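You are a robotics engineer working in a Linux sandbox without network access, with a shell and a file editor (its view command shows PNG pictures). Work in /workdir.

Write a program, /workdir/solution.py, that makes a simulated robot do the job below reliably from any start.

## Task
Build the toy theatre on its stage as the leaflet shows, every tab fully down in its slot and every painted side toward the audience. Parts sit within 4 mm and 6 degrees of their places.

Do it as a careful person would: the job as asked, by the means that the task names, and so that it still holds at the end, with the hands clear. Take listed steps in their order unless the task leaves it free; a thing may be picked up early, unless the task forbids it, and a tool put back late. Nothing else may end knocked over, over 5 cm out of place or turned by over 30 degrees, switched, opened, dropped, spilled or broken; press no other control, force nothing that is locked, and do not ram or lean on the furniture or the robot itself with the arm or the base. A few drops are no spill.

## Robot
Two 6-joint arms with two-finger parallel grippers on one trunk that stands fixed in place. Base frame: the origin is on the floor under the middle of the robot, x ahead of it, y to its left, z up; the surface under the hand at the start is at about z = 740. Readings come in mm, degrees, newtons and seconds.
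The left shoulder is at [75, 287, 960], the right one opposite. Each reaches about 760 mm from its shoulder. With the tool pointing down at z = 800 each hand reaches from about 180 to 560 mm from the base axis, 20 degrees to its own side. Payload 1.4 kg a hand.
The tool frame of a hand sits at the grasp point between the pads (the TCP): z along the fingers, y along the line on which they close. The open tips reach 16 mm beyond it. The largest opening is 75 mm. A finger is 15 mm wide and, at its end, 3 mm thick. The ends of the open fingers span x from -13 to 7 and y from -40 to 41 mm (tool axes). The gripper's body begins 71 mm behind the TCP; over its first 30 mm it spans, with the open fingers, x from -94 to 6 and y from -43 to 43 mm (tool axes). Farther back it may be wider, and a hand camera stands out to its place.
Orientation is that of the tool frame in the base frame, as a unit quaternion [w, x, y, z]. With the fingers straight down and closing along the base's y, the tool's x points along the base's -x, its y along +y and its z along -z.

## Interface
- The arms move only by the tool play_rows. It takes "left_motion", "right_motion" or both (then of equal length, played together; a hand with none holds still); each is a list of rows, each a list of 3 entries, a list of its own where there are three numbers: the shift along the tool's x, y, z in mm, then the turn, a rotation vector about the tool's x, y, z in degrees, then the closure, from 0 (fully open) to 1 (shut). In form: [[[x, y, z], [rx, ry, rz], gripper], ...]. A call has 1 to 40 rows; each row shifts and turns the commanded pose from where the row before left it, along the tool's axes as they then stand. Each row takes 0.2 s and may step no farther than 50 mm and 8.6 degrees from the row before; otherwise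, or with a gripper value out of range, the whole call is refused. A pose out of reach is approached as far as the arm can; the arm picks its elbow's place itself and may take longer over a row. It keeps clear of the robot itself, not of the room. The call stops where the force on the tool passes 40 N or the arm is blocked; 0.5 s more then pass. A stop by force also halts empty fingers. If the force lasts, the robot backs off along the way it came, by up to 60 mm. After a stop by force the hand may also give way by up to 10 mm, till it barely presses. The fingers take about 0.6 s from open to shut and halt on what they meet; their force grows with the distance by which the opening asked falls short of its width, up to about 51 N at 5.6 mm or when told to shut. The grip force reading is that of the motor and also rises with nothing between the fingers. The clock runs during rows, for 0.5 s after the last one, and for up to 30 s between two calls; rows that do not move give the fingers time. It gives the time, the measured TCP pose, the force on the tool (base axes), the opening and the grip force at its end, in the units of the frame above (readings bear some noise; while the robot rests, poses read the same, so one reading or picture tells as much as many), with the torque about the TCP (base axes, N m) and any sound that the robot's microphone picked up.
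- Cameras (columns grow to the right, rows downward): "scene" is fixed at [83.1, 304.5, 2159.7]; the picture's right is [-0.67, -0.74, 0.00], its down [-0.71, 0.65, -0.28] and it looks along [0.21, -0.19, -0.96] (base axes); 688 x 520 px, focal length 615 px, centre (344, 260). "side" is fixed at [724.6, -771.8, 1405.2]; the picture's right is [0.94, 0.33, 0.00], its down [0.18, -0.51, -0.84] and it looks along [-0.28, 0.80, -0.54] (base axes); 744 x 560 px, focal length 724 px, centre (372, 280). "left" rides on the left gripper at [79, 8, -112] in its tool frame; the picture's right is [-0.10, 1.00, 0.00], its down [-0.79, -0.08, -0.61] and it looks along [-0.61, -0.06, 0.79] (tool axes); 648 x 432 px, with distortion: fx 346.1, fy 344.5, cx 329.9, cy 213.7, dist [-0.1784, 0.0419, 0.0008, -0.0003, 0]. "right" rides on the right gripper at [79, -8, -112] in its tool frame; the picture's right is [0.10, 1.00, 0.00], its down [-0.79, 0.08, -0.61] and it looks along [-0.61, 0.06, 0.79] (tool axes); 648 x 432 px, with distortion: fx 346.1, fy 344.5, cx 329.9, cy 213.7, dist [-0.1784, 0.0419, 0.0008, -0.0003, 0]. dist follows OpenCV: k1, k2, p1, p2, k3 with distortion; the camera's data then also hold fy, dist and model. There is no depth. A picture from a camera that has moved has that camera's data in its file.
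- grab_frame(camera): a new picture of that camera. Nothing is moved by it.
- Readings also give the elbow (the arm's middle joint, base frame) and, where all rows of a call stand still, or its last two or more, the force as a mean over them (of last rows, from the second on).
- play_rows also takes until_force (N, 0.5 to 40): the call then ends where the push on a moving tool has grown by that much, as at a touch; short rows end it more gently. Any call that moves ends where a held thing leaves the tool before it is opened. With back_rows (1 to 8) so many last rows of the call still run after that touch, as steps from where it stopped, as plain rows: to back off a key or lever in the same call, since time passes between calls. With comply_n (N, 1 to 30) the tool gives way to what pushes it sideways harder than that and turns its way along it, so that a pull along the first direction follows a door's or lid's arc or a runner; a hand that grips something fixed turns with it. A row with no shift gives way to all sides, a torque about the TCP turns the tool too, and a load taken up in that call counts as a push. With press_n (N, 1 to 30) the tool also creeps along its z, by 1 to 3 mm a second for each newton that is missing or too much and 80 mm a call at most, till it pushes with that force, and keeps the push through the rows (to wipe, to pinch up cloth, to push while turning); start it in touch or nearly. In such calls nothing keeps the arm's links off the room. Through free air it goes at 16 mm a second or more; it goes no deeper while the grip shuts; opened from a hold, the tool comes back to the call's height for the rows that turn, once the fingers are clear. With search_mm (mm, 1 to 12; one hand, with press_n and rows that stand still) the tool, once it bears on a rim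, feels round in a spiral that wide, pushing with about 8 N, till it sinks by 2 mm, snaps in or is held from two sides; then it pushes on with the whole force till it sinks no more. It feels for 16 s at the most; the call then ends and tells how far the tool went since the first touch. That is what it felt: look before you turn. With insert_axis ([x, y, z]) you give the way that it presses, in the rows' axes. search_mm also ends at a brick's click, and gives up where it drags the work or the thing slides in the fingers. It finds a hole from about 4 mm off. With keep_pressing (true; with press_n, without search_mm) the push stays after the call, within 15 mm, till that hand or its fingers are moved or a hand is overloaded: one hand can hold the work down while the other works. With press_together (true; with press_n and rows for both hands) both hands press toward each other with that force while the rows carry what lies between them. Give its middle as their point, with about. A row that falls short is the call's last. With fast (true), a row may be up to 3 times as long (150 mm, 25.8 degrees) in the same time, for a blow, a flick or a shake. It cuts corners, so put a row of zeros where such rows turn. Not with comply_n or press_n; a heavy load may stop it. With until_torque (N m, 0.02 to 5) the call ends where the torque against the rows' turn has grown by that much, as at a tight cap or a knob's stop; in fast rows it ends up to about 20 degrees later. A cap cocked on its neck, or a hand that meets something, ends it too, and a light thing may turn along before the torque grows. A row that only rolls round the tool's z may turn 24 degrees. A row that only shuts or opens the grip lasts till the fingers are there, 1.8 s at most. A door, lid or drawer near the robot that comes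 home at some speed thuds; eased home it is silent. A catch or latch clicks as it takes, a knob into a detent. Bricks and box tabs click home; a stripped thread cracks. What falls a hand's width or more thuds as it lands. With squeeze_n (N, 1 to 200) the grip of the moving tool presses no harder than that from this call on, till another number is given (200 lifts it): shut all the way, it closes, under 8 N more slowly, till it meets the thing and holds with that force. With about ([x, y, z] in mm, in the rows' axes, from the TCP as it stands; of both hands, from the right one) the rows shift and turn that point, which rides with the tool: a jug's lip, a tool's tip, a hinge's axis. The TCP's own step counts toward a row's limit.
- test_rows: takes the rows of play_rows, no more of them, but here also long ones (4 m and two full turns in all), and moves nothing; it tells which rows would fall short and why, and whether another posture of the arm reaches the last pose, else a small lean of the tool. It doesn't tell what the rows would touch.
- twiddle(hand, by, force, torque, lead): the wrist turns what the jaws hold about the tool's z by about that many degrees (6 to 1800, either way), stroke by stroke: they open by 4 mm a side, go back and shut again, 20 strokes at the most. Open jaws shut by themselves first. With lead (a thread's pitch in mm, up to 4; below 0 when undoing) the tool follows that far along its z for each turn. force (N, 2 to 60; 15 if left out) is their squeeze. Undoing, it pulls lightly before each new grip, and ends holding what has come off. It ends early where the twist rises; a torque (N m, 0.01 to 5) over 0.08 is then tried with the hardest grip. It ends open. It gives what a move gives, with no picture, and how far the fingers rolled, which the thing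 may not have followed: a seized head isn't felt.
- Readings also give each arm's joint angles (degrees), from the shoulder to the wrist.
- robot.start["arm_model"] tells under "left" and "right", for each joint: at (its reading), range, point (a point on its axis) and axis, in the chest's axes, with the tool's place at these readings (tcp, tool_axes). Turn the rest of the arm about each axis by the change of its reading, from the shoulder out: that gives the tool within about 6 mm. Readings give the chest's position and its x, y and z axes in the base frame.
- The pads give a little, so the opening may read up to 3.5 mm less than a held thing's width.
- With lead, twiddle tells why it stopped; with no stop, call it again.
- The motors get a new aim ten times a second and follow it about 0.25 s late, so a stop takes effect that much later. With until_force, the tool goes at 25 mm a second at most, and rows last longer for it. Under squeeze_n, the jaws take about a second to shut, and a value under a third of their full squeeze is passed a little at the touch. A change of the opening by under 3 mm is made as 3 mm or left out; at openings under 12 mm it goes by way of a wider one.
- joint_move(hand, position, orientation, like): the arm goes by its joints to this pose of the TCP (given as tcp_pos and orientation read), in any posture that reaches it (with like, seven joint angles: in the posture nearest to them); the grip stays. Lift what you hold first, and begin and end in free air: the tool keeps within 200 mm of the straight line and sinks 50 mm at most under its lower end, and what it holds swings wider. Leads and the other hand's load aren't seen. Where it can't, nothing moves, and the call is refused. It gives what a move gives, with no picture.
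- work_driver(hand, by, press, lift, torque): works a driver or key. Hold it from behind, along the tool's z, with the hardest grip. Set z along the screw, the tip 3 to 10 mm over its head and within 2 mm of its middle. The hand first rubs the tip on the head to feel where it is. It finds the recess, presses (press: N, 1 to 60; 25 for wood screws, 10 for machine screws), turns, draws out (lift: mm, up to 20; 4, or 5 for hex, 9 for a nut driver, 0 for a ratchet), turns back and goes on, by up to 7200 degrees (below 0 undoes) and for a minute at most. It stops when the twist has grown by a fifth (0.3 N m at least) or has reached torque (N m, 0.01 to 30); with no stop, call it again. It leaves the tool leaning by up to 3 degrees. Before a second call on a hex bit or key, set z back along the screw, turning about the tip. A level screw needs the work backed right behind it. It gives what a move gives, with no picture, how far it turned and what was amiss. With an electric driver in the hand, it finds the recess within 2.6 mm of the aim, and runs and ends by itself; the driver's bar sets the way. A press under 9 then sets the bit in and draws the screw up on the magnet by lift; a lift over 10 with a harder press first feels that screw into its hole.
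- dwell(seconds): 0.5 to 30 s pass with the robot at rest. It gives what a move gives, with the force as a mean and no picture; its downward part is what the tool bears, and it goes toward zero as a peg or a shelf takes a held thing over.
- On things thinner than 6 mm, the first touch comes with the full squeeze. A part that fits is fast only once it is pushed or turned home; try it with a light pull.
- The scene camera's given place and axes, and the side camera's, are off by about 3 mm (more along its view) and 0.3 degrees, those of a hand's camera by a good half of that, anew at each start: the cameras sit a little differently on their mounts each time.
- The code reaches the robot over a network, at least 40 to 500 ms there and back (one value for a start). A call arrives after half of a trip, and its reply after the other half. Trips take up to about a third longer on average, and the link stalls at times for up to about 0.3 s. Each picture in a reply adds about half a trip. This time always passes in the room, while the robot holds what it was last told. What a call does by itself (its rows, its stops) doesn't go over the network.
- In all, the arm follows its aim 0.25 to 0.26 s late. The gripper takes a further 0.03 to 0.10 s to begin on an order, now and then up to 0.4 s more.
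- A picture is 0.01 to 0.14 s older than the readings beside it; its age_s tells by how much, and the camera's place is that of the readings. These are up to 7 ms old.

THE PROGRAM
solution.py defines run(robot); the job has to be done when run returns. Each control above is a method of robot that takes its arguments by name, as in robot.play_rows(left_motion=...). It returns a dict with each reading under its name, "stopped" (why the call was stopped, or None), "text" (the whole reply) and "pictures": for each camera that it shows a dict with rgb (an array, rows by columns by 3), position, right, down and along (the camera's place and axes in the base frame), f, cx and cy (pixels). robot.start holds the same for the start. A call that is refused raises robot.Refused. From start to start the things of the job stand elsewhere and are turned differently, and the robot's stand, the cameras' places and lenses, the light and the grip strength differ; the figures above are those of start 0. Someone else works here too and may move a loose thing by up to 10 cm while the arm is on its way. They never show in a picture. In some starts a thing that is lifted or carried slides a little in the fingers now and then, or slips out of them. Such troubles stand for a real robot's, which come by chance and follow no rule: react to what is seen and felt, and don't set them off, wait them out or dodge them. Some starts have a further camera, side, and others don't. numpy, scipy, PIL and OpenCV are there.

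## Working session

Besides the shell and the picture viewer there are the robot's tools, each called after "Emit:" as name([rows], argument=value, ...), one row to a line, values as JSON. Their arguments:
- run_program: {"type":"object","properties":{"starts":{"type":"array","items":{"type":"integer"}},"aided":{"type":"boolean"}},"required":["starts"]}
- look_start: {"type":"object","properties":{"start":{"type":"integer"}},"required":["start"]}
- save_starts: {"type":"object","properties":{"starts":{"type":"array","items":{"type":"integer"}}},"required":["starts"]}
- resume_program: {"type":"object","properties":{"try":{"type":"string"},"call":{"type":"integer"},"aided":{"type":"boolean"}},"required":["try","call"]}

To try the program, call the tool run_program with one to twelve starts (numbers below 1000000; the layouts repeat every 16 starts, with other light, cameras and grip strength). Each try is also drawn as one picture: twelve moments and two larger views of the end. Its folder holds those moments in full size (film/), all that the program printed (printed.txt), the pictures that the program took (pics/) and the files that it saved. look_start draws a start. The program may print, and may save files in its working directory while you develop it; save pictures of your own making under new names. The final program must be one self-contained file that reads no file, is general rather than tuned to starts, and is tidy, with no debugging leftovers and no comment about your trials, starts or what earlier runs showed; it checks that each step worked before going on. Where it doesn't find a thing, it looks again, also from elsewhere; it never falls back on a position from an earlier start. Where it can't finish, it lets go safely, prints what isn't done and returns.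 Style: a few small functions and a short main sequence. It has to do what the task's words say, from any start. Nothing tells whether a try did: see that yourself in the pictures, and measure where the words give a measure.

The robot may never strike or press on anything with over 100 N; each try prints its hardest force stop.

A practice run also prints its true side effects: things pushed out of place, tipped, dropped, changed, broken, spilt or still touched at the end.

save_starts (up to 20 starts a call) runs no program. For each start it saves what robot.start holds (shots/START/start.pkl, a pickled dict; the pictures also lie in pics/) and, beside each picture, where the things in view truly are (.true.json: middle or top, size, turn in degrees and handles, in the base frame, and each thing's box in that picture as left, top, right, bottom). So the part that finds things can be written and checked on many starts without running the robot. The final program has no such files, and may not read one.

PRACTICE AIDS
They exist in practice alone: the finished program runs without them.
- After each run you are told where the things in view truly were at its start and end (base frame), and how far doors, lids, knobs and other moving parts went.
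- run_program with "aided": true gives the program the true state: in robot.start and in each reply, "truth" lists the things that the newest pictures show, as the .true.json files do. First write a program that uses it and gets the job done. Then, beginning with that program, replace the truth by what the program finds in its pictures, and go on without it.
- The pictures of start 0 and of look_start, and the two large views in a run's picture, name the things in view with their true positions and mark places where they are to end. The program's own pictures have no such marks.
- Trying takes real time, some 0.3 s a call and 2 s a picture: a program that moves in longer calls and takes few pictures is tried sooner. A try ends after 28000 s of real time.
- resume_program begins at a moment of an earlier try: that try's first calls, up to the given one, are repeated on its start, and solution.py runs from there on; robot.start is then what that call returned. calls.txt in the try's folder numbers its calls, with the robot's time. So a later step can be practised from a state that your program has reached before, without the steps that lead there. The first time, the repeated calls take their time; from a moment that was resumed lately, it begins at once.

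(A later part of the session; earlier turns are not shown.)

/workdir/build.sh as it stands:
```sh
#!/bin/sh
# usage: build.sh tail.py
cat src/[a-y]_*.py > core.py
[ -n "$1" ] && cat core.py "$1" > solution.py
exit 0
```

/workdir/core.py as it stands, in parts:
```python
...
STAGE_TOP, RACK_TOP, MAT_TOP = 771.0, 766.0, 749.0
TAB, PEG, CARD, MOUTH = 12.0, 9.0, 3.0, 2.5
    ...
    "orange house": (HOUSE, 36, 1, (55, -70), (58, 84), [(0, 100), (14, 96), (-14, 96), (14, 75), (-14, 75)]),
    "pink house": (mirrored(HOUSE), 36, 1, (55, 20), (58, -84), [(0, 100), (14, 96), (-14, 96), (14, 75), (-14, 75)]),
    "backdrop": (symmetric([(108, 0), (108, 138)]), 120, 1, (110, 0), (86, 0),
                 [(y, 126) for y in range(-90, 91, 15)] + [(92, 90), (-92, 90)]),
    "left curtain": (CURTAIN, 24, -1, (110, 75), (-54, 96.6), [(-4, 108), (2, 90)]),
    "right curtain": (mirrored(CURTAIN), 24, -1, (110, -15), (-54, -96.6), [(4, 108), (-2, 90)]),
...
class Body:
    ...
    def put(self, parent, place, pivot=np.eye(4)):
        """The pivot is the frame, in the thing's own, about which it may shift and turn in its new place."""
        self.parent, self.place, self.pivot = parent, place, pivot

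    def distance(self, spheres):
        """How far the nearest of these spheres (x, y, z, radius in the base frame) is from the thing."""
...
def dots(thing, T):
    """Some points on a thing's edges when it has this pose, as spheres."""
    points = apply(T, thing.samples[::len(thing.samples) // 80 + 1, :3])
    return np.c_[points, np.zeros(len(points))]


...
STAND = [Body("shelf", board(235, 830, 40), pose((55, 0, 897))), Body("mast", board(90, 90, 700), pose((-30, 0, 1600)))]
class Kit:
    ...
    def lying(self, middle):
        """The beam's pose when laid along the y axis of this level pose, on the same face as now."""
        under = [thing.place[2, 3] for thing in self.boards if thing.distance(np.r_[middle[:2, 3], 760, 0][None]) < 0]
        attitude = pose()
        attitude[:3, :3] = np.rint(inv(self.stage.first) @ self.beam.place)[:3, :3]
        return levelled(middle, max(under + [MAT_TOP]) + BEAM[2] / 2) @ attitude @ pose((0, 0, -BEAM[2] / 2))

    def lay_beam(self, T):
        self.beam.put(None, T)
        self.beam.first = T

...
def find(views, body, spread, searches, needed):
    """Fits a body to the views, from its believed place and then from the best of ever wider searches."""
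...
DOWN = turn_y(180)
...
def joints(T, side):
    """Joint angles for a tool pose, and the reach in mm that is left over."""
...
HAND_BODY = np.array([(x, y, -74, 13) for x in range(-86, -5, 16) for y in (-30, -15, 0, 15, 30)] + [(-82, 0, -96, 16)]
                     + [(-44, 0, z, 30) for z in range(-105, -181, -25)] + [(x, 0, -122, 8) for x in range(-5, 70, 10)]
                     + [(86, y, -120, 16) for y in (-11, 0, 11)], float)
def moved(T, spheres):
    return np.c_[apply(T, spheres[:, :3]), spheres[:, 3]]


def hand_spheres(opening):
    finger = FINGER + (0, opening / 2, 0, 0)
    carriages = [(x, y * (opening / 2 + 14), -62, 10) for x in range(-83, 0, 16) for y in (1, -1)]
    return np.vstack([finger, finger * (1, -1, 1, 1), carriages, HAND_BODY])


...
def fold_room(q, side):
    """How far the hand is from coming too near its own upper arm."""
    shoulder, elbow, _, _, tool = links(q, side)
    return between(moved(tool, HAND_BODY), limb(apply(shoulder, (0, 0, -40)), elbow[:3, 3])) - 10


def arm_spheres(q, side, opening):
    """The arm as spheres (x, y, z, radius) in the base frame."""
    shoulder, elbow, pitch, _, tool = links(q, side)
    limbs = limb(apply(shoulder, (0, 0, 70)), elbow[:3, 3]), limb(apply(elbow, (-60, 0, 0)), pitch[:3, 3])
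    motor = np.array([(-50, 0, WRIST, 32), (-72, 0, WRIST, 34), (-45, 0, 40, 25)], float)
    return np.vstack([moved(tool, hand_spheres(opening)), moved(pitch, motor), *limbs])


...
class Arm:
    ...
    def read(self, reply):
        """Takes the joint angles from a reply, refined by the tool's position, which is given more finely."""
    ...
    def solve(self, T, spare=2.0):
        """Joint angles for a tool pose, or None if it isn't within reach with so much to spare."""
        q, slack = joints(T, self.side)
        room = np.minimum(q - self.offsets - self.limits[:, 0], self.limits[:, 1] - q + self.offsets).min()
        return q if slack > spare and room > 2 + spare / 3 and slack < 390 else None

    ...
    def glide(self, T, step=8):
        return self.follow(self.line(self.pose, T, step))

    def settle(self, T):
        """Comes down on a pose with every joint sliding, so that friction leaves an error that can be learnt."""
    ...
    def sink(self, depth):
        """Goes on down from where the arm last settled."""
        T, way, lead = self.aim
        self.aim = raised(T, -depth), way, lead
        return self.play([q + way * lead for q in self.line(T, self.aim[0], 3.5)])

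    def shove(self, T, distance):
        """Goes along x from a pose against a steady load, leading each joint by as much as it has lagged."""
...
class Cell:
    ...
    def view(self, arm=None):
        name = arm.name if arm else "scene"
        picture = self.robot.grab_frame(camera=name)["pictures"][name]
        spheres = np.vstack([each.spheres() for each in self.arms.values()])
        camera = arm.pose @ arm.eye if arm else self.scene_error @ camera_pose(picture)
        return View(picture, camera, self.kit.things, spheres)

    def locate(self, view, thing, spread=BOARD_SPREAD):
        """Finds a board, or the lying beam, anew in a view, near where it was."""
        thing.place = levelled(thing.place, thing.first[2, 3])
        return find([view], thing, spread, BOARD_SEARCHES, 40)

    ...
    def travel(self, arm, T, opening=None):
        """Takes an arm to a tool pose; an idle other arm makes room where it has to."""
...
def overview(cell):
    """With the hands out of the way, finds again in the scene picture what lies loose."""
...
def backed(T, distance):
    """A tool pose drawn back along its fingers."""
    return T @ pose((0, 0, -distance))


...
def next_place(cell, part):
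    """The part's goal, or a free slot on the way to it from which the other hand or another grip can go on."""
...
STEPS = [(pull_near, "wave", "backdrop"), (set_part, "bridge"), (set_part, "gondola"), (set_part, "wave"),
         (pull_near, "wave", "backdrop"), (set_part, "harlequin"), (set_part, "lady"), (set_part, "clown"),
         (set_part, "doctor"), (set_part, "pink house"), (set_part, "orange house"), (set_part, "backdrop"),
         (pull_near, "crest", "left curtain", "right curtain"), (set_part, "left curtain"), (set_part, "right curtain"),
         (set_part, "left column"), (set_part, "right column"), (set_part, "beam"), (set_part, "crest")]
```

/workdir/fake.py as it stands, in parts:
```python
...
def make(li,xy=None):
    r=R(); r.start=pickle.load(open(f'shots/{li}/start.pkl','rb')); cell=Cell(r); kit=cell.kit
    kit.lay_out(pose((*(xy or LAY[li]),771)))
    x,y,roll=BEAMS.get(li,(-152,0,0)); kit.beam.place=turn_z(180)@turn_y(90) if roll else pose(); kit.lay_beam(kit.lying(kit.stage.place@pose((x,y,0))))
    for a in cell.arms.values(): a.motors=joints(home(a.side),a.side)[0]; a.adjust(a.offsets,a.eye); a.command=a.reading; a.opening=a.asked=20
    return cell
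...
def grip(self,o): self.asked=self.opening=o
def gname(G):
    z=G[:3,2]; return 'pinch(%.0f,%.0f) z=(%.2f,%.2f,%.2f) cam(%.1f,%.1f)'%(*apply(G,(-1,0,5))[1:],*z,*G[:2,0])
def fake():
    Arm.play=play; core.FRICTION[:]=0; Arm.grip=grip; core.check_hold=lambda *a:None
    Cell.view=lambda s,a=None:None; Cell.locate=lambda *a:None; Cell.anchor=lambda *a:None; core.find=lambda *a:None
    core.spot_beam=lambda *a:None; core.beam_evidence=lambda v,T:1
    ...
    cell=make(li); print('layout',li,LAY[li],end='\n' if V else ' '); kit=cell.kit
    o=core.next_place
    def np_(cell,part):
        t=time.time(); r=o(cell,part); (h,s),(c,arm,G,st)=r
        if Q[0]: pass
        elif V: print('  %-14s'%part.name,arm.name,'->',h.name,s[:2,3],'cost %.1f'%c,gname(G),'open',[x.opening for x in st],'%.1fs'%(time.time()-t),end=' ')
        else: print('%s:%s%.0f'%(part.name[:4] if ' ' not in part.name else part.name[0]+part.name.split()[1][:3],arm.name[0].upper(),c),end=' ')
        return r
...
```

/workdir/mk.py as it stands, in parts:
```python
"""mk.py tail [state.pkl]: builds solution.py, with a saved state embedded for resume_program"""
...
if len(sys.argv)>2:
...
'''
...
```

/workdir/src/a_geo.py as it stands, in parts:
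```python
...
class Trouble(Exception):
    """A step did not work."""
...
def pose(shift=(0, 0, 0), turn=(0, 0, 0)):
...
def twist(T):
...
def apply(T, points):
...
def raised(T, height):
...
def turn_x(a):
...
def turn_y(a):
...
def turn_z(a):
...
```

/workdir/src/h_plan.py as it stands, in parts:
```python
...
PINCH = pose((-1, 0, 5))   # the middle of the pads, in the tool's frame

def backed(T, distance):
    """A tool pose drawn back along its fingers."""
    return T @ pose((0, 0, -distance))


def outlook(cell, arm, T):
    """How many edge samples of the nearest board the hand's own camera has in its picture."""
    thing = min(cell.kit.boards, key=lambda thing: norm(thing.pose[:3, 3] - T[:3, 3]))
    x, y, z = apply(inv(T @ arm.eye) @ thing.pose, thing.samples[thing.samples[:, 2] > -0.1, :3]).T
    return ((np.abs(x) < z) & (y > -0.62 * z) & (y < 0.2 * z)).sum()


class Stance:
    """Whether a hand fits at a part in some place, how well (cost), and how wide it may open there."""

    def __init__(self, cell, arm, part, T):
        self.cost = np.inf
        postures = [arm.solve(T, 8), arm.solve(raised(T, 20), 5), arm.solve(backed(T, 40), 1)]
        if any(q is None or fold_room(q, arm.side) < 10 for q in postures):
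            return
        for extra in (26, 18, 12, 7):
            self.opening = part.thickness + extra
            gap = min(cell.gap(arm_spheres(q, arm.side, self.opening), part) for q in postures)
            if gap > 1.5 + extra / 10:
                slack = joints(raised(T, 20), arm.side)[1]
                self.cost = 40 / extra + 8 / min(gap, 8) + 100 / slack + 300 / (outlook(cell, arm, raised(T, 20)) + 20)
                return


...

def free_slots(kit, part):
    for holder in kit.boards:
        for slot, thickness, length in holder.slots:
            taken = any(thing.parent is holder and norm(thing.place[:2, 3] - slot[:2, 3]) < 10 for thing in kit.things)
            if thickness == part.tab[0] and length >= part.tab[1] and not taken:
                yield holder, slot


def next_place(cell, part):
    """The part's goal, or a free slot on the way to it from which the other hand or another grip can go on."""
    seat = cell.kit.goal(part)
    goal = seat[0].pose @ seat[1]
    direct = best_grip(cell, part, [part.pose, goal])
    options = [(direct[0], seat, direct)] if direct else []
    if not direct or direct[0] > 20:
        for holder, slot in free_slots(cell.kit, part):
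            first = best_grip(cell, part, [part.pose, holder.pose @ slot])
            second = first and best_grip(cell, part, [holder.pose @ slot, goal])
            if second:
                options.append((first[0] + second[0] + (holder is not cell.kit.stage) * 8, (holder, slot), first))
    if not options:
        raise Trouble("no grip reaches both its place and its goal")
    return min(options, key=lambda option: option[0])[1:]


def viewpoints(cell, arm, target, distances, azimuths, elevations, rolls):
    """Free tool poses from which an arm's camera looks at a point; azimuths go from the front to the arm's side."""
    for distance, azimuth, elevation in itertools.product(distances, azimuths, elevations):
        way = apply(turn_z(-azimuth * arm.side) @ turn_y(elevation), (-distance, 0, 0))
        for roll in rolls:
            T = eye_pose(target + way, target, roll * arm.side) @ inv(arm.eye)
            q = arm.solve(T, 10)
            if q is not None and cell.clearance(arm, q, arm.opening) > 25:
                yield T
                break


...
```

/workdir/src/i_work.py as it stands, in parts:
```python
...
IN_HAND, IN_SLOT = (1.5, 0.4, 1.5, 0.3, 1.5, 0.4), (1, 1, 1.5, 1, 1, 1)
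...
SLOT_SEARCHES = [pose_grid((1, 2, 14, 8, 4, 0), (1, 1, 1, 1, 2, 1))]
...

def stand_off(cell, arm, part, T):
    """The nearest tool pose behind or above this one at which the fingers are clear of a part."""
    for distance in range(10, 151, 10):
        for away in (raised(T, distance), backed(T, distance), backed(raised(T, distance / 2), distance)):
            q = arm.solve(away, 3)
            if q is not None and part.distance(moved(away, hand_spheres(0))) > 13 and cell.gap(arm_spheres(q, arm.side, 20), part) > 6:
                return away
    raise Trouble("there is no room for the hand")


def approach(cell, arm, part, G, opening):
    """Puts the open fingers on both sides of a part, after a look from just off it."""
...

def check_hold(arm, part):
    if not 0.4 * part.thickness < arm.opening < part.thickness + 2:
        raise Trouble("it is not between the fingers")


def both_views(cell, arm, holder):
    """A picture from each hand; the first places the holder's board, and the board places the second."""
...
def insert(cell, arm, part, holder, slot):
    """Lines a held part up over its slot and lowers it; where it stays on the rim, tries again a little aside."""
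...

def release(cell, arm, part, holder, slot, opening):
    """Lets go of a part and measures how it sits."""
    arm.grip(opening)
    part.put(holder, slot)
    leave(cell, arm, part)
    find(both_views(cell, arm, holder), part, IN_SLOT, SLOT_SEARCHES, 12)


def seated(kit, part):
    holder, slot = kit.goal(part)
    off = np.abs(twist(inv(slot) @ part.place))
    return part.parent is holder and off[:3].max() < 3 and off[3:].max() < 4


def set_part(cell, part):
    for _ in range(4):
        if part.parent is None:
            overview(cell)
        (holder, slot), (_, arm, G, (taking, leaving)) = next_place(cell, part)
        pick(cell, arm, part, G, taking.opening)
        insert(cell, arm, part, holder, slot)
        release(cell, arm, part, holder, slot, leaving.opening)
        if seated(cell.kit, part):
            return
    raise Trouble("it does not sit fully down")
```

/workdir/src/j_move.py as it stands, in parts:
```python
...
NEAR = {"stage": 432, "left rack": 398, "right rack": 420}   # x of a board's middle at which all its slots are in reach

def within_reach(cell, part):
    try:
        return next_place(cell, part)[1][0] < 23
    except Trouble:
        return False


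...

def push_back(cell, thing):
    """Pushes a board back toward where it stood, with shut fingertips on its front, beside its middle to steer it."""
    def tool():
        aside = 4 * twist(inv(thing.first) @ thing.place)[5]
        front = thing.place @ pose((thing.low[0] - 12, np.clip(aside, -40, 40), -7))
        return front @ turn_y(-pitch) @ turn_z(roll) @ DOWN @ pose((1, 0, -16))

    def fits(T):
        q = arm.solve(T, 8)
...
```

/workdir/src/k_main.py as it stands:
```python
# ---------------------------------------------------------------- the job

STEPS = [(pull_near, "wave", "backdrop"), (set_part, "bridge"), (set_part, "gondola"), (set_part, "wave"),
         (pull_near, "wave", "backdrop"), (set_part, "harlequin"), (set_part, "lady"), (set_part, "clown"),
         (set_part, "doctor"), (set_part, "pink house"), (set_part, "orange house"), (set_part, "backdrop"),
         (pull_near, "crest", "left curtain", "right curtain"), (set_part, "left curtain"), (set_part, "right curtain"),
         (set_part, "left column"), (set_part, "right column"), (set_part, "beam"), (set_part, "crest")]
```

```bash
cd /workdir; cat > t31.py <<'E'
from fake import *
fake()
order=[s[1] for s in STEPS if s[0] is set_part]
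for li,name in ((6,'backdrop'),(5,'left curtain'),(11,'pink house')):
    cell=make(li); kit=cell.kit
    for n in order[:order.index(name)]: kit.parts[n].put(*kit.parts[n].goal)
    p=kit.parts[name]; _,(c,arm,G,st)=next_place(cell,p); T=p.pose@G; print(li,name,gname(G),c)
    for d in (0,20,40,60,80):
        out=[]
        for A in (raised(T,d),backed(T,d)):
            q,sl=joints(A,arm.side); sp=arm_spheres(q,arm.side,20); w=min([t for t in kit.things+kit.room if t is not p],key=lambda t:t.distance(sp))
            out.append('%s sl%.0f clear %.0f %s %.0f'%(q.round().astype(int).tolist(),sl,p.distance(moved(A,hand_spheres(0))),w.name,w.distance(sp)))
        print('  ',d,*out,sep=' | ')
E
python3 t31.py
```

```text
6 backdrop pinch(92,90) z=(0.00,-0.17,-0.98) cam(-0.0,1.0) 17.72036189013967
   | 0 | [-15, 50, 60, 73, 80, -105] sl41 clear 0 shelf 70 | [-15, 50, 60, 73, 80, -105] sl41 clear 0 shelf 70
   | 20 | [-15, 49, 56, 77, 80, -105] sl34 clear 0 shelf 71 | [-15, 50, 55, 78, 80, -105] sl33 clear 0 shelf 70
   | 40 | [-15, 49, 51, 82, 80, -105] sl27 clear 0 shelf 70 | [-15, 50, 50, 83, 80, -106] sl25 clear 0 shelf 70
   | 60 | [-15, 50, 45, 87, 80, -105] sl19 clear 0 shelf 70 | [-16, 51, 43, 88, 80, -106] sl17 clear 0 shelf 69
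   | 80 | [-15, 52, 37, 94, 80, -105] sl10 clear 20 shelf 68 | [-16, 54, 33, 95, 80, -106] sl7 clear 20 shelf 66
5 left curtain pinch(2,90) z=(0.00,0.34,-0.94) cam(-0.0,-0.9) 11.380582167880586
   | 0 | [-1, 49, 60, 71, 70, -91] sl42 clear 0 left column 38 | [-1, 49, 60, 71, 70, -91] sl42 clear 0 left column 38
   | 20 | [-1, 49, 56, 75, 70, -91] sl35 clear 0 right curtain 50 | [-2, 49, 56, 75, 70, -92] sl35 clear 0 right curtain 43
   | 40 | [-1, 49, 52, 80, 70, -91] sl28 clear 0 right curtain 56 | [-3, 50, 52, 80, 70, -93] sl28 clear 0 right curtain 43
   | 60 | [-1, 50, 46, 85, 70, -91] sl20 clear 13 right curtain 63 | [-3, 50, 46, 85, 70, -94] sl20 clear 9 right curtain 42
   | 80 | [-1, 52, 38, 91, 70, -91] sl11 clear 33 shelf 68 | [-4, 52, 38, 92, 70, -95] sl11 clear 28 right curtain 45
11 pink house pinch(14,75) z=(0.00,-0.34,-0.94) cam(-0.0,0.9) 11.941346502692255
   | 0 | [-20, 43, 76, 69, 71, -111] sl73 clear 0 backdrop 14 | [-20, 43, 76, 69, 71, -111] sl73 clear 0 backdrop 14
   | 20 | [-20, 42, 73, 72, 71, -111] sl67 clear 0 backdrop 21 | [-21, 42, 72, 73, 71, -112] sl65 clear 0 backdrop 21
   | 40 | [-20, 41, 70, 77, 71, -111] sl60 clear 0 backdrop 29 | [-21, 42, 68, 78, 71, -113] sl56 clear 0 backdrop 27
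   | 60 | [-20, 40, 66, 81, 71, -111] sl52 clear 0 backdrop 37 | [-22, 43, 63, 82, 72, -113] sl46 clear 5 backdrop 36
   | 80 | [-20, 40, 61, 85, 71, -111] sl44 clear 17 backdrop 41 | [-23, 44, 57, 88, 72, -114] sl36 clear 20 backdrop 40
```

```bash
cd /workdir; python3 - <<'E'
def sub(f,a,b,n=1):
    s=open('src/'+f).read(); assert s.count(a)>=1,(f,a); open('src/'+f,'w').write(s.replace(a,b) if n==0 else s.replace(a,b,n))
s=open('src/h_plan.py').read(); a=s.index('def backed'); b=s.index('def outlook'); s=s[:a]+s[b:]
a=s.index('class Stance'); b=s.index('def free_slots')
s=s[:a]+'''def exits(part, G):
    """Tool poses in the part's frame, nearest first, to which the open hand can slide off it from this grip."""
    fingers, found = hand_spheres(0), []
    for angle in (0, 30, -30, 60, -60):
        way = apply(turn_y(angle), (0, 0, -1))
        away = (G @ pose(way * distance) for distance in range(20, 151, 10))
        found += itertools.islice((E for E in away if part.distance(moved(part.pose @ E, fingers)) > 13), 1)
    return sorted(found, key=lambda E: norm((E - G)[:3, 3]) - 0.5 * (part.pose @ E)[2, 3])


class Stance:
    """How well (cost) a hand fits at a part in some place, how wide it may open there, and where it comes and goes."""

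    def __init__(self, cell, arm, part, place, G):
        self.arm, self.grip, self.cost, T = arm, G, np.inf, place @ G
        postures = [arm.solve(T, 8), arm.solve(raised(T, 15), 5), arm.solve(raised(T, 36), 1)]
        if any(q is None or fold_room(q, arm.side) < 10 for q in postures):
            return
        for extra in (26, 18, 12, 7):
            self.opening = part.thickness + extra
            gap = min(cell.gap(arm_spheres(q, arm.side, self.opening), part) for q in postures)
            if gap > 1.5 + extra / 10:
                break
        else:
            return
        for self.exit in exits(part, G):
            way = [arm.solve(place @ E, 3) for E in (self.exit, (self.exit + G) / 2)]
            if all(q is not None and cell.gap(arm_spheres(q, arm.side, self.opening), part) > min(gap, 5) for q in way):
                slack, seen = joints(raised(T, 20), arm.side)[1], outlook(cell, arm, raised(T, 20))
                self.cost = 40 / extra + 8 / min(gap, 8) + 100 / slack + 300 / (seen + 20) + norm((self.exit - G)[:3, 3]) / 50
                return


def grips(part, holds):
    """Tool poses in the part's frame that take it by its faces at these holds, each with a cost."""
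    found = []
    for hold, facing, tilt in itertools.product(holds, (90, -90), range(-80, 81, 10)):
        G = hold @ turn_x(tilt) @ turn_z(facing) @ DOWN @ inv(PINCH)
        if part.distance(moved(part.pose @ G, HAND_BODY)) > 8:
            found.append((G, (tilt / 35) ** 2 + abs(hold[1, 3]) / 25))
    return sorted(found, key=lambda grip: grip[1])


def best_grip(cell, part, places, holds=None):
    """The least cost at which one hand has the part in all these places with one grip, and its stances there."""
    least, best = np.inf, None
    for (G, cost), arm in itertools.product(grips(part, holds or part.holds), cell.arms.values()):
        if cost < least - 4.5 * len(places) and all(arm.solve(place @ G, 8) is not None for place in places):
            stances = [Stance(cell, arm, part, place, G) for place in places]
            cost += sum(stance.cost for stance in stances) - arm.side * (places[-1] @ G)[1, 0]
            if cost < least:
                least, best = cost, stances
    return least, best


'''+s[b:]
a=s.index('def next_place'); b=s.index('def viewpoints')
s=s[:a]+'''def next_move(cell, part):
    """Cost, seat and stances for taking a part to its goal, or to a free slot from which another grip can go on."""
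    seat = cell.kit.goal(part)
    goal = seat[0].pose @ seat[1]
    cost, stances = best_grip(cell, part, [part.pose, goal])
    best = cost, seat, stances
    for holder, slot in free_slots(cell.kit, part) if cost > 21 else ():
        cost, stances = best_grip(cell, part, [part.pose, holder.pose @ slot])
        if cost < best[0] - 9:
            cost += best_grip(cell, part, [holder.pose @ slot, goal])[0] + 8 * (holder is not cell.kit.stage)
            best = min(best, (cost, (holder, slot), stances), key=lambda move: move[0])
    return best


'''+s[b:]
open('src/h_plan.py','w').write(s)
s=open('src/i_work.py').read(); a=s.index('def stand_off'); b=s.index('def check_hold')
s=s[:a]+'''def approach(cell, part, stance):
    """Puts the open fingers on both sides of a part, after a look from just off it."""
    arm = stance.arm
    for _ in range(3):
        believed = part.pose
        cell.travel(arm, believed @ stance.exit, stance.opening)
        cell.locate(cell.view(arm), part.parent or part)
        if norm(((part.pose - believed) @ stance.grip)[:3, 3]) < 9:
            arm.glide(raised(part.pose @ stance.grip, 12))
            return arm.settle(part.pose @ stance.grip)
    raise Trouble("the hand does not come to lie over it")


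def leave(part, stance):
    """Opens the fingers and slides them off a part."""
    stance.arm.grip(stance.opening)
    stance.arm.glide(stance.arm.pose @ inv(stance.grip) @ stance.exit, 6)


def pick(cell, part, stance):
    arm, pinch = stance.arm, stance.grip @ PINCH
    approach(cell, part, stance)
    arm.grip(0)
    x, _, z, _, turn, _ = twist(inv(arm.pose @ PINCH) @ part.pose @ pinch)
    part.put(arm, PINCH @ pose((x, 0, z), (0, turn, 0)) @ inv(pinch), pinch)
    arm.glide(raised(arm.pose, TAB + 12), 4)
    check_hold(arm, part)


'''+s[b:]
a=s.index('def release'); b=s.index('def seated')
s=s[:a]+'''def release(cell, part, holder, slot, stance):
    """Lets go of a part and measures how it sits."""
    part.put(holder, slot)
    leave(stance)
    find(both_views(cell, stance.arm, holder), part, IN_SLOT, SLOT_SEARCHES, 12)


'''+s[b:]
s=s.replace('def leave(part, stance)','def leave(stance)').replace('''        (holder, slot), (_, arm, G, (taking, leaving)) = next_place(cell, part)
        pick(cell, arm, part, G, taking.opening)
        insert(cell, arm, part, holder, slot)
        release(cell, arm, part, holder, slot, leaving.opening)
''','''        cost, seat, stances = next_move(cell, part)
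        if cost == np.inf:
            raise Trouble("no grip reaches both its place and its goal")
        pick(cell, part, stances[0])
        insert(cell, stances[0].arm, part, *seat)
        release(cell, part, *seat, stances[1])
''')
open('src/i_work.py','w').write(s)
s=open('src/j_move.py').read(); a=s.index('def within_reach'); b=s.index('def push_back')
s=s[:a]+'''def lay_down(cell, spot, stance):
    arm, beam = stance.arm, cell.kit.beam
    cell.travel(arm, raised(spot, 25) @ inv(beam.place))
    arm.settle(raised(spot, 6) @ inv(beam.place))
    arm.sink(12)
    check_hold(arm, beam)
    cell.kit.lay_beam(spot)
    leave(stance)


def free_spots(cell):
    """Poses in which the beam could lie across the middle of a rack."""
    spots = [cell.kit.lying(rack.place @ pose((0, 12 * side, 0))) for side, rack in cell.kit.racks.items()]
    return [spot for spot in spots if cell.gap(dots(cell.kit.beam, raised(spot, 20)), cell.kit.beam) > 10]


def park_beam(cell):
    beam = cell.kit.beam
    options = [(*best_grip(cell, beam, [beam.place, spot]), spot) for spot in free_spots(cell)]
    cost, stances, spot = min(options, key=lambda option: option[0], default=(np.inf, None, None))
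    if cost == np.inf:
        raise Trouble("the beam cannot be laid on a rack")
    pick(cell, beam, stances[0])
    lay_down(cell, spot, stances[1])


def pull_near(cell, handle, *needed):
    """Where needed parts are out of reach, pulls a board nearer, with a finger behind a part that stands in it."""
    thing, beam = handle.parent, cell.kit.beam
    if thing.place[0, 3] < NEAR[thing.name] + 8 or all(next_move(cell, part)[0] < 26 for part in needed):
        return
    for _ in range(4):
        overview(cell)
        distance = thing.place[0, 3] - NEAR[thing.name]
        if distance < 8:
            return
        pulled, points = pose((-distance, 0, 0)), dots(beam, beam.place)
        swept = min(thing.distance(points + (x, 0, 0, 0)) for x in np.linspace(0, distance, 12))
        if swept < 6 and points[:, 2].min() < MAT_TOP + 8:
            park_beam(cell)
        cost, stances = best_grip(cell, handle, [handle.pose, pulled @ handle.pose], [pose((0, -handle.place[1, 3], 16))])
        if cost == np.inf:
            break
        approach(cell, handle, stances[0])
        stances[0].arm.shove(handle.pose @ stances[0].grip, -distance - (stances[0].opening - CARD) / 2)
        thing.place = pulled @ thing.place
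        leave(stances[1])
    raise Trouble(f"the {thing.name} does not come within reach")


'''+s[b:]
open('src/j_move.py','w').write(s)
open('src/k_main.py','w').write('''# ---------------------------------------------------------------- the job

STEPS = [(pull_near, "crest", "left curtain", "right curtain"), (pull_near, "wave", "backdrop"), (set_part, "bridge"),
         (set_part, "gondola"), (set_part, "wave"), (pull_near, "wave", "backdrop"), (set_part, "harlequin"),
         (set_part, "lady"), (set_part, "clown"), (set_part, "doctor"), (set_part, "pink house"),
         (set_part, "orange house"), (set_part, "backdrop"), (set_part, "left curtain"), (set_part, "right curtain"),
         (set_part, "left column"), (set_part, "right column"), (set_part, "beam"), (set_part, "crest")]
''')
s=open('fake.py').read().replace('core.next_place','core.next_move').replace("(h,s),(c,arm,G,st)=r","c,(h,s),st=r\n        if st is None: return r\n        arm,G=st[0].arm,st[0].grip")
open('fake.py','w').write(s)
E
./build.sh; cat > t31.py <<'E'
from fake import *
fake()
cell=make(0); kit=cell.kit; thing=kit.racks[1]; thing.place=pose((-62,0,0))@thing.place; arm=cell.arms[1]
for pitch in (0,10,20,30):
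  for roll in (90,-90):
    T=thing.place@pose((-140,0,-7))@turn_y(-pitch)@turn_z(roll)@DOWN@pose((1,0,-16))
    q,sl=joints(T,arm.side); sp=arm_spheres(q,arm.side,0); w=min([t for t in kit.things+kit.room if t.parent is not thing],key=lambda t:t.distance(sp))
    print(pitch,roll,'%s sl%.0f %s %.0f'%(q.round().astype(int).tolist(),sl,w.name,w.distance(sp)),STAND[0].distance(sp))
E
python3 t31.py; timeout 560 python3 fake.py 7 12 5 > v/f1.txt 2>&1 & timeout 560 python3 fake.py 8 11 6 9 > v/f2.txt 2>&1; wait; cat v/f1.txt v/f2.txt
```

```text
0 90 [-18, 9, 149, 22, 90, 72] sl320 left rack 8 43.07361233236178
0 -90 [6, 7, 151, 21, 90, -84] sl329 left rack 8 43.073612332361826
10 90 [-21, 2, 159, 10, 86, 69] sl361 left rack 9 29.88103653480764
10 -90 [7, 0, 161, 9, 91, -83] sl372 left rack 9 29.881036534807734
20 90 [-26, -2, 168, -4, 82, 66] sl401 shelf 5 5.277557432486553
20 -90 [9, -6, 171, -6, 93, -82] sl416 shelf 5 5.277557432486553
30 90 [-31, -1, 177, -23, 75, 62] sl440 shelf -20 -19.909655952861044
30 -90 [11, -4, 181, -27, 96, -80] sl460 shelf -20 -19.909655952861044
layout 7 (480, 154) [pull left rack 57 parked] brid:L13 gond:L13 wave:L12 [pull stage 48] harl:L11 lady:R12 clow:L9 doct:L11 phou:L13 ohou:L10 back:L22 lcur:R29 lcur:L10 rcur:R17 lcol:L19 rcol:R11 
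   !! set_part beam TROUBLE no grip reaches both its place and its goal ['set_part'] cres:L11 
layout 12 (529, 111) [pull right rack 84] [pull left rack 106 parked] brid:L22 gond:L16 wave:L14 [pull stage 97] harl:L12 lady:R11 clow:L9 doct:R10 phou:L13 ohou:L10 back:L19 lcur:R20 rcur:R13 lcol:L21 rcol:R10 beam:R13 cres:L12 
layout 5 (446, -85) brid:L13 gond:R13 wave:L18 harl:R10 lady:R9 clow:R9 doct:R9 phou:L17 ohou:L15 back:L21 lcur:R14 rcur:R11 lcol:R13 rcol:R10 
   !! set_part beam TROUBLE no grip reaches both its place and its goal ['set_part'] cres:R9 
layout 8 (484, 132) [pull right rack 39] [pull left rack 61] brid:L13 gond:L14 wave:L12 [pull stage 52 parked] harl:L11 lady:R11 clow:L9 doct:R10 phou:L13 ohou:L10 back:L20 lcur:R24 lcur:L10 rcur:R13 lcol:L18 rcol:R10 beam:L9 cres:L11 
layout 11 (439, 112) brid:L10 gond:L12 wave:L10 harl:L12 lady:R11 clow:L9 doct:R10 phou:L14 ohou:L11 back:L24 lcur:R21 rcur:R12 lcol:L20 rcol:R10 beam:L10 cres:L11 
layout 6 (429, 57) brid:L10 gond:L12 wave:L11 harl:R11 lady:R9 clow:R10 doct:R9 phou:L14 ohou:L11 back:L17 lcur:R16 rcur:R11 lcol:R16 rcol:R10 beam:L11 cres:R11 
layout 9 (439, -2) [pull left rack 16] brid:L11 gond:L13 wave:L13 harl:R10 lady:R9 clow:R9 doct:R9 phou:L16 ohou:L12 back:L16 lcur:R14 rcur:R11 lcol:R14 rcol:R10 beam:R11 cres:R10 
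```

```bash
cd /workdir; ls; cd src; ls -la; wc -l *.py; cat build.sh; cat mk.py
```

```text
S.pkl
build.sh
cal13.pkl
cam13.pkl
core.py
dbg.py
dbgtail.py
e10.py
e9.py
fake.py
geo.py
kin.py
layouts.txt
ld.py
lib0.py
lib1.py
mk.py
pics
runs
shots
solution.py
src
src_ctx3
start0
t1.py
t10.py
t11.py
t12.py
t13.py
t14.py
t15.py
t16.py
t17.py
t18.py
t19.py
t2.py
t20.py
t21.py
t22.py
t23.py
t24.py
t25.py
t26.py
t27.py
t28.py
t28b.py
t29.py
t3.py
t30.py
t31.py
t4.py
t5.py
t6.py
t7.py
t8.py
t9.py
tail.py
tail1.py
tail2.py
tail3.py
v
views13.pkl
vis.py
zoom.py
zoom2.py
total 88
drwxr-xr-x 2 agent agent  4096 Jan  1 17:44 .
drwxr-xr-x 9 agent agent  4096 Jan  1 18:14 ..
-rw-r--r-- 1 agent agent  1810 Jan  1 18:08 a_geo.py
-rw-r--r-- 1 agent agent 11867 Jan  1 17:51 b_world.py
-rw-r--r-- 1 agent agent 10959 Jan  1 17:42 c_vision.py
-rw-r--r-- 1 agent agent  3912 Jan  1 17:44 d_kin.py
-rw-r--r-- 1 agent agent  5973 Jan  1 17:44 e_arm.py
-rw-r--r-- 1 agent agent  7020 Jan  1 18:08 f_cell.py
-rw-r--r-- 1 agent agent  6967 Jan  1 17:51 g_survey.py
-rw-r--r-- 1 agent agent  6430 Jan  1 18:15 h_plan.py
-rw-r--r-- 1 agent agent  4897 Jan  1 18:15 i_work.py
-rw-r--r-- 1 agent agent  3716 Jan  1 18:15 j_move.py
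-rw-r--r-- 1 agent agent   626 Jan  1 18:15 k_main.py
   69 a_geo.py
  215 b_world.py
  198 c_vision.py
   86 d_kin.py
  118 e_arm.py
  143 f_cell.py
  147 g_survey.py
  122 h_plan.py
  128 i_work.py
   86 j_move.py
    7 k_main.py
 1319 totalcat: build.sh: No such file or directory
cat: mk.py: No such file or directory
```

```bash
cd /workdir/src; cat a_geo.py b_world.py
```

```text
"""Builds the toy theatre. Lengths are in mm, angles in degrees, poses are 4 x 4 matrices."""
import itertools

import cv2
import numpy as np
from numpy.linalg import inv, norm
from scipy.optimize import least_squares
from scipy.sparse.csgraph import dijkstra
from scipy.spatial.distance import cdist
from scipy.spatial.transform import Rotation


class Trouble(Exception):
    """A step did not work."""


# ---------------------------------------------------------------- geometry

def pose(shift=(0, 0, 0), turn=(0, 0, 0)):
    T = np.eye(4)
    T[:3, :3] = cv2.Rodrigues(np.radians(np.array(turn, float)))[0]
    T[:3, 3] = shift
    return T


def twist(T):
    return np.r_[T[:3, 3], Rotation.from_matrix(T[:3, :3]).as_rotvec(degrees=True)]


def apply(T, points):
    return np.asarray(points, float) @ T[:3, :3].T + T[:3, 3]


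def unit(v):
    return v / (norm(v, axis=-1, keepdims=True) + 1e-12)


def raised(T, height):
    return pose((0, 0, height)) @ T


def levelled(T, z):
    """The pose at this height, tipped till the axis of it that is nearly vertical is so."""
    tip = np.degrees(np.cross(T[:3, :3] @ np.rint(T[2, :3]), (0, 0, 1)))
    return pose((T[0, 3], T[1, 3], z), tip) @ pose(-T[:3, 3]) @ T


def pose_grid(spans, steps):
    """All poses whose six coordinates lie within +-spans, a step apart."""
    axes = [np.arange(-int(span / step), int(span / step) + 1) * step for span, step in zip(spans, steps)]
    x = np.stack(np.meshgrid(*axes), -1).reshape(-1, 6)
    grid = np.tile(np.eye(4), (len(x), 1, 1))
    grid[:, :3, :3] = Rotation.from_rotvec(x[:, 3:], degrees=True).as_matrix()
    grid[:, :3, 3] = x[:, :3]
    return grid


def turn_x(a):
    return pose(turn=(a, 0, 0))


def turn_y(a):
    return pose(turn=(0, a, 0))


def turn_z(a):
    return pose(turn=(0, 0, a))


# ---------------------------------------------------------------- the kit
# Frames of the kit: x away from the audience, y to its left, z up. A board's origin is the middle of
# its top; a part's origin is the middle of the line where its tab begins.

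STAGE_TOP, RACK_TOP, MAT_TOP = 771.0, 766.0, 749.0
TAB, PEG, CARD, MOUTH = 12.0, 9.0, 3.0, 2.5
COLUMN_TOP, BEAM = 126.0, (22.0, 264.0, 24.0)
FIELD = 170


def mirrored(outline):
    return [(-y, z) for y, z in outline[::-1]]


def symmetric(half):
    return half + mirrored([point for point in half if point[0]])


HOUSE = [(28, 0), (28, 103), (30, 103), (21, 113), (-12, 113), (-12.5, 118), (-10, 125), (-22, 125), (-20, 118),
         (-21, 113), (-30, 103), (-28, 103), (-28, 0)]
CURTAIN = [(17.5, 0), (17.5, 124), (-27.1, 124), (-24.8, 111), (-20.8, 97), (-14.8, 82), (-6.8, 66), (1.7, 48),
           (-17.5, 0)]
# name: outline (y, z) above the tab, tab length, rack, place in the rack, place on the stage, points to pinch
CARDS = {
    "bridge": (symmetric([(50, 0), (50, 35.5), (10, 53.5), (10, 65), (0, 70.3)]), 60, 1, (0, 50), (58, 0),
               [(0, 50), (25, 32), (-25, 32), (38, 22), (-38, 22)]),
    "wave": (symmetric([(57.2, 0), (57.2, 17), (53, 20.8), (45, 20.8), (41, 17), (37, 20.8), (28.5, 20.8), (24.5, 17),
                        (20.5, 20.8), (12, 20.8), (8, 17), (4, 20.8)]), 70, 1, (-110, 42), (2, 0),
             [(y, 16) for y in (0, 16, -16, 32, -32, 48, -48)]),
    "gondola": ([(36, 0), (36, 10.5), (42, 15), (46, 23), (50, 38), (46, 28), (40, 22), (30, 19.3), (13.5, 18.3),
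                 (13.5, 34), (-10, 34), (-10, 18.3), (-28, 20), (-36, 24), (-41, 31), (-43.5, 42), (-51, 42), (-51, 29),
                 (-47, 22), (-42, 14), (-36, 10.3), (-36, 0)], 50, 1, (-55, -52), (30, 0), [(2, 23), (2, 28)]),
    "harlequin": (symmetric([(14.3, 0), (14.3, 4), (8.4, 4), (8.4, 23), (14.7, 34.5), (8.6, 43), (8.5, 45.5), (5.3, 47),
                             (5.7, 54), (10.5, 54.3), (11.7, 61.5), (0, 59.7)]), 18, -1, (-55, -28), (-26, 54),
                  [(0, 44), (0, 36)]),
    "lady": (symmetric([(14.3, 0), (13.6, 12), (12, 19), (9, 25), (14.6, 33.7), (8.4, 43), (8.3, 45), (5.3, 47),
                        (5.8, 52.5), (7, 57), (5, 61.5), (0, 63)]), 18, -1, (-55, -84), (-26, 18), [(0, 44), (0, 36)]),
    "clown": (symmetric([(14.3, 0), (14.3, 4), (9, 4), (9, 23), (10.3, 24), (10.5, 27.5), (14.7, 34.5), (9.3, 42),
                         (9, 45.5), (5.5, 47.5), (6.3, 54), (0, 69)]), 18, -1, (-55, 84), (-26, -18),
              [(0, 44), (0, 36)]),
    "doctor": (symmetric([(14.3, 0), (14.3, 4), (13, 4), (8.6, 45), (5.5, 47), (5.8, 54), (11.7, 54), (11.7, 57.5),
                          (6.3, 57.5), (6.3, 63.7)]), 18, -1, (-55, 28), (-26, -54), [(0, 44), (0, 36)]),
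    "orange house": (HOUSE, 36, 1, (55, -70), (58, 84), [(0, 100), (14, 96), (-14, 96), (14, 75), (-14, 75)]),
    "pink house": (mirrored(HOUSE), 36, 1, (55, 20), (58, -84), [(0, 100), (14, 96), (-14, 96), (14, 75), (-14, 75)]),
    "backdrop": (symmetric([(108, 0), (108, 138)]), 120, 1, (110, 0), (86, 0),
                 [(y, 126) for y in range(-90, 91, 15)] + [(92, 90), (-92, 90)]),
    "left curtain": (CURTAIN, 24, -1, (110, 75), (-54, 96.6), [(-4, 108), (2, 90)]),
    "right curtain": (mirrored(CURTAIN), 24, -1, (110, -15), (-54, -96.6), [(4, 108), (-2, 90)]),
    "crest": (symmetric([(25, 0), (25, 5), (29, 9), (35.2, 16), (35.2, 38), (27, 35.5), (17, 34), (15, 45), (11, 44),
                         (5, 36), (3, 44), (0, 48)]), 36, -1, (-110, 0), (0, 0), [(0, 27), (18, 23), (-18, 23)]),
}
# name: place in the right rack, place on the stage
COLUMNS = {"left column": ((55, -45), (-82, 116)), "right column": ((55, -92), (-82, -116))}


def prism(base, lift, smooth):
    """Faces (corners, group) of a polygon drawn out along its normal; smooth sides form one group."""
    base = np.array(base, float)
    top = base + lift
    sides = [(np.array([base[i - 1], base[i], top[i], top[i - 1]]), 2 if smooth else 2 + i) for i in range(len(base))]
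    return [(base[::-1], 0), (top, 1)] + sides


def rectangle(x, y, length, width, z=0.0):
    return np.array([(x + i * length / 2, y + j * width / 2, z) for i, j in ((1, -1), (1, 1), (-1, 1), (-1, -1))])


def board(length, width, height):
    return prism(rectangle(0, 0, length, width, -height), (0, 0, height), False)


class Body:
    """A rigid thing, placed in the base frame or on its parent (a board or an arm)."""
    SLOT = 9

    def __init__(self, name, faces, place, parent=None):
        self.name, self.place, self.parent, self.first, self.pivot = name, place, parent, place, pose()
        self.faces, self.samples, self.slots, self.field = [], np.zeros((0, 10)), [], None
        self.add(faces)
        corners = np.vstack([face[0] for face in faces])
        self.low, self.high = corners.min(0), corners.max(0)

    def add(self, faces):
        """Keeps the faces, and samples of their edges: point, direction, inward direction, group."""
        for corners, group in faces:
            following = np.roll(corners, -1, 0)
            normal = unit(np.cross(corners, following).sum(0))
            self.faces.append((corners, normal, group))
            for a, b in zip(corners, following):
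                count, along = int(norm(b - a) / 4 + 0.2), unit(b - a)
                rows = [np.r_[a + (b - a) * (i + 0.5) / count, along, np.cross(normal, along), group] for i in range(count)]
                self.samples = np.vstack([self.samples] + rows)

    def cut(self, x, y, thickness, length):
        self.add([(rectangle(x, y, thickness + MOUTH, length + MOUTH, self.high[2] + 0.05), self.SLOT)])
        self.slots.append((pose((x, y, self.high[2])), thickness, length))

    @property
    def pose(self):
        return self.place if self.parent is None else self.parent.pose @ self.place

    def put(self, parent, place, pivot=np.eye(4)):
        """The pivot is the frame, in the thing's own, about which it may shift and turn in its new place."""
        self.parent, self.place, self.pivot = parent, place, pivot

    def distance(self, spheres):
        """How far the nearest of these spheres (x, y, z, radius in the base frame) is from the thing."""
        local = apply(inv(self.pose), spheres[:, :3])
        gap = np.abs(local - (self.low + self.high) / 2) - (self.high - self.low) / 2
        distance = norm(np.maximum(gap, 0), axis=1) + np.minimum(gap.max(1), 0)
        if self.field is not None:
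            y, z = np.clip(np.rint(local[:, 1:] + FIELD), 0, 2 * FIELD - 1).astype(int).T
            distance = np.maximum(distance, np.hypot(np.maximum(gap[:, 0], 0), self.field[z, y]))
        return (distance - spheres[:, 3]).min()


def dots(thing, T):
    """Some points on a thing's edges when it has this pose, as spheres."""
    points = apply(T, thing.samples[::len(thing.samples) // 80 + 1, :3])
    return np.c_[points, np.zeros(len(points))]


def make_card(name, outline, tab, pinches):
    outline = outline + [(-tab / 2, 0), (-tab / 2, -TAB), (tab / 2, -TAB), (tab / 2, 0)]
    card = Body(name, prism([(-CARD / 2, y, z) for y, z in outline], (CARD, 0, 0), True), pose())
    outside = cv2.fillPoly(np.ones((2 * FIELD, 2 * FIELD), np.uint8), [np.rint(np.array(outline) + FIELD).astype(np.int32)], 0)
    card.field = cv2.distanceTransform(outside, cv2.DIST_L2, 5)
    card.thickness, card.tab, card.depth = CARD, (CARD, tab), TAB
    card.holds = [pose((0, y, z)) for y, z in pinches]
    return card


def make_column(name):
    ring = np.array([(np.cos(a), np.sin(a), 0) for a in np.arange(16) * np.pi / 8])
    faces = []
    for radius, z, height in ((4, -TAB + 2, TAB - 2), (10.7, 0, 5), (9.1, 5, 115), (10.7, 120, 6), (3.5, COLUMN_TOP, PEG)):
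        faces += [(corners, 2) for corners, _ in prism(ring * radius + (0, 0, z), (0, 0, height), True)]
    column = Body(name, faces, pose())
    column.thickness, column.tab, column.depth = 21, (8, 8), TAB
    column.holds = [pose((0, 0, 105), (0, 0, facing)) for facing in range(0, 180, 30)]
    return column


def make_beam():
    """The beam has its origin in the middle of its underside, and its pattern on the face toward -x."""
    width, length, height = BEAM
    beam = Body("beam", prism(rectangle(0, 0, width, length), (0, 0, height), False), pose())
    beam.cut(0, 0, CARD, CARDS["crest"][1])
    for y in (116, -116):
        beam.cut(0, y, 6.6, 6.6)
    beam.thickness, beam.tab, beam.depth = height, (width, 232), PEG
    beam.holds = [pose((0, 0, height / 2), (0, side, 0)) @ pose((0, y, 5)) for side in (0, -90) for y in (0, 30, -30)]
    return beam


STAND = [Body("shelf", board(235, 830, 40), pose((55, 0, 897))), Body("mast", board(90, 90, 700), pose((-30, 0, 1600)))]


class Kit:
    """Where all the things of the job are believed to be."""

    def __init__(self):
        self.stage = Body("stage", board(200, 270, 18.6), pose())
        self.stage.add([(rectangle(44.9, 0, 110.2, 270, 0.02), 8)])
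        bordered = (self.stage.samples[:, 0] < -99.9) & (self.stage.samples[:, 9] != 1)
        self.stage.samples = self.stage.samples[~bordered]
        self.racks = {1: Body("left rack", board(256, 224, 16.6), pose()), -1: Body("right rack", board(256, 224, 16.6), pose())}
        self.boards, self.beam = [self.stage, *self.racks.values()], make_beam()
        self.parts = {"beam": self.beam}
        for name, (outline, tab, side, stock, goal, pinches) in CARDS.items():
            self.stock(make_card(name, outline, tab, pinches), self.racks[side], stock, goal)
        for name, (stock, goal) in COLUMNS.items():
            self.stock(make_column(name), self.racks[-1], stock, goal)
        self.things = self.boards + list(self.parts.values())

    def stock(self, part, rack, stock, goal):
        self.parts[part.name] = part
        part.put(rack, pose((*stock, 0)))
        rack.cut(*stock, *part.tab)
        if part.name != "crest":
            self.stage.cut(*goal, *part.tab)
        holder = self.beam if part.name == "crest" else self.stage
        part.goal = holder, holder.slots[0 if holder is self.beam else -1][0]

    def goal(self, part):
        """The holder and the place on it where a part belongs; the beam's follows the columns' pegs."""
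        if part is not self.beam:
            return part.goal
        left, right = [apply(self.parts[name].place, (0, 0, COLUMN_TOP / 2)) for name in COLUMNS]
        turn = np.degrees(np.arctan2(right[0] - left[0], left[1] - right[1]))
        return self.stage, pose((*(left + right)[:2] / 2, COLUMN_TOP), (0, 0, turn))

    def lying(self, middle):
        """The beam's pose when laid along the y axis of this level pose, on the same face as now."""
        under = [thing.place[2, 3] for thing in self.boards if thing.distance(np.r_[middle[:2, 3], 760, 0][None]) < 0]
        attitude = pose()
        attitude[:3, :3] = np.rint(inv(self.stage.first) @ self.beam.place)[:3, :3]
        return levelled(middle, max(under + [MAT_TOP]) + BEAM[2] / 2) @ attitude @ pose((0, 0, -BEAM[2] / 2))

    def lay_beam(self, T):
        self.beam.put(None, T)
        self.beam.first = T

    def lay_out(self, stage_pose):
        """Places the stage, and the racks and the beam where they usually lie beside it."""
        self.stage.place, self.beam.place = stage_pose, stage_pose @ pose((-150, 0, MAT_TOP - STAGE_TOP))
        for side, rack in self.racks.items():
            rack.place = stage_pose @ pose((-25, 282 * side, RACK_TOP - STAGE_TOP))
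        for thing in self.boards + [self.beam]:
            thing.first = thing.place
        self.table = Body("table", board(1000, 1600, 40), stage_pose @ pose((270, 0, MAT_TOP - STAGE_TOP)))
        leaflet = Body("leaflet", board(40, 900, 280), stage_pose @ pose((170, 0, -40), (0, 25, 0)) @ pose((0, 0, 320)))
        self.room = [self.table, leaflet, *STAND]
```

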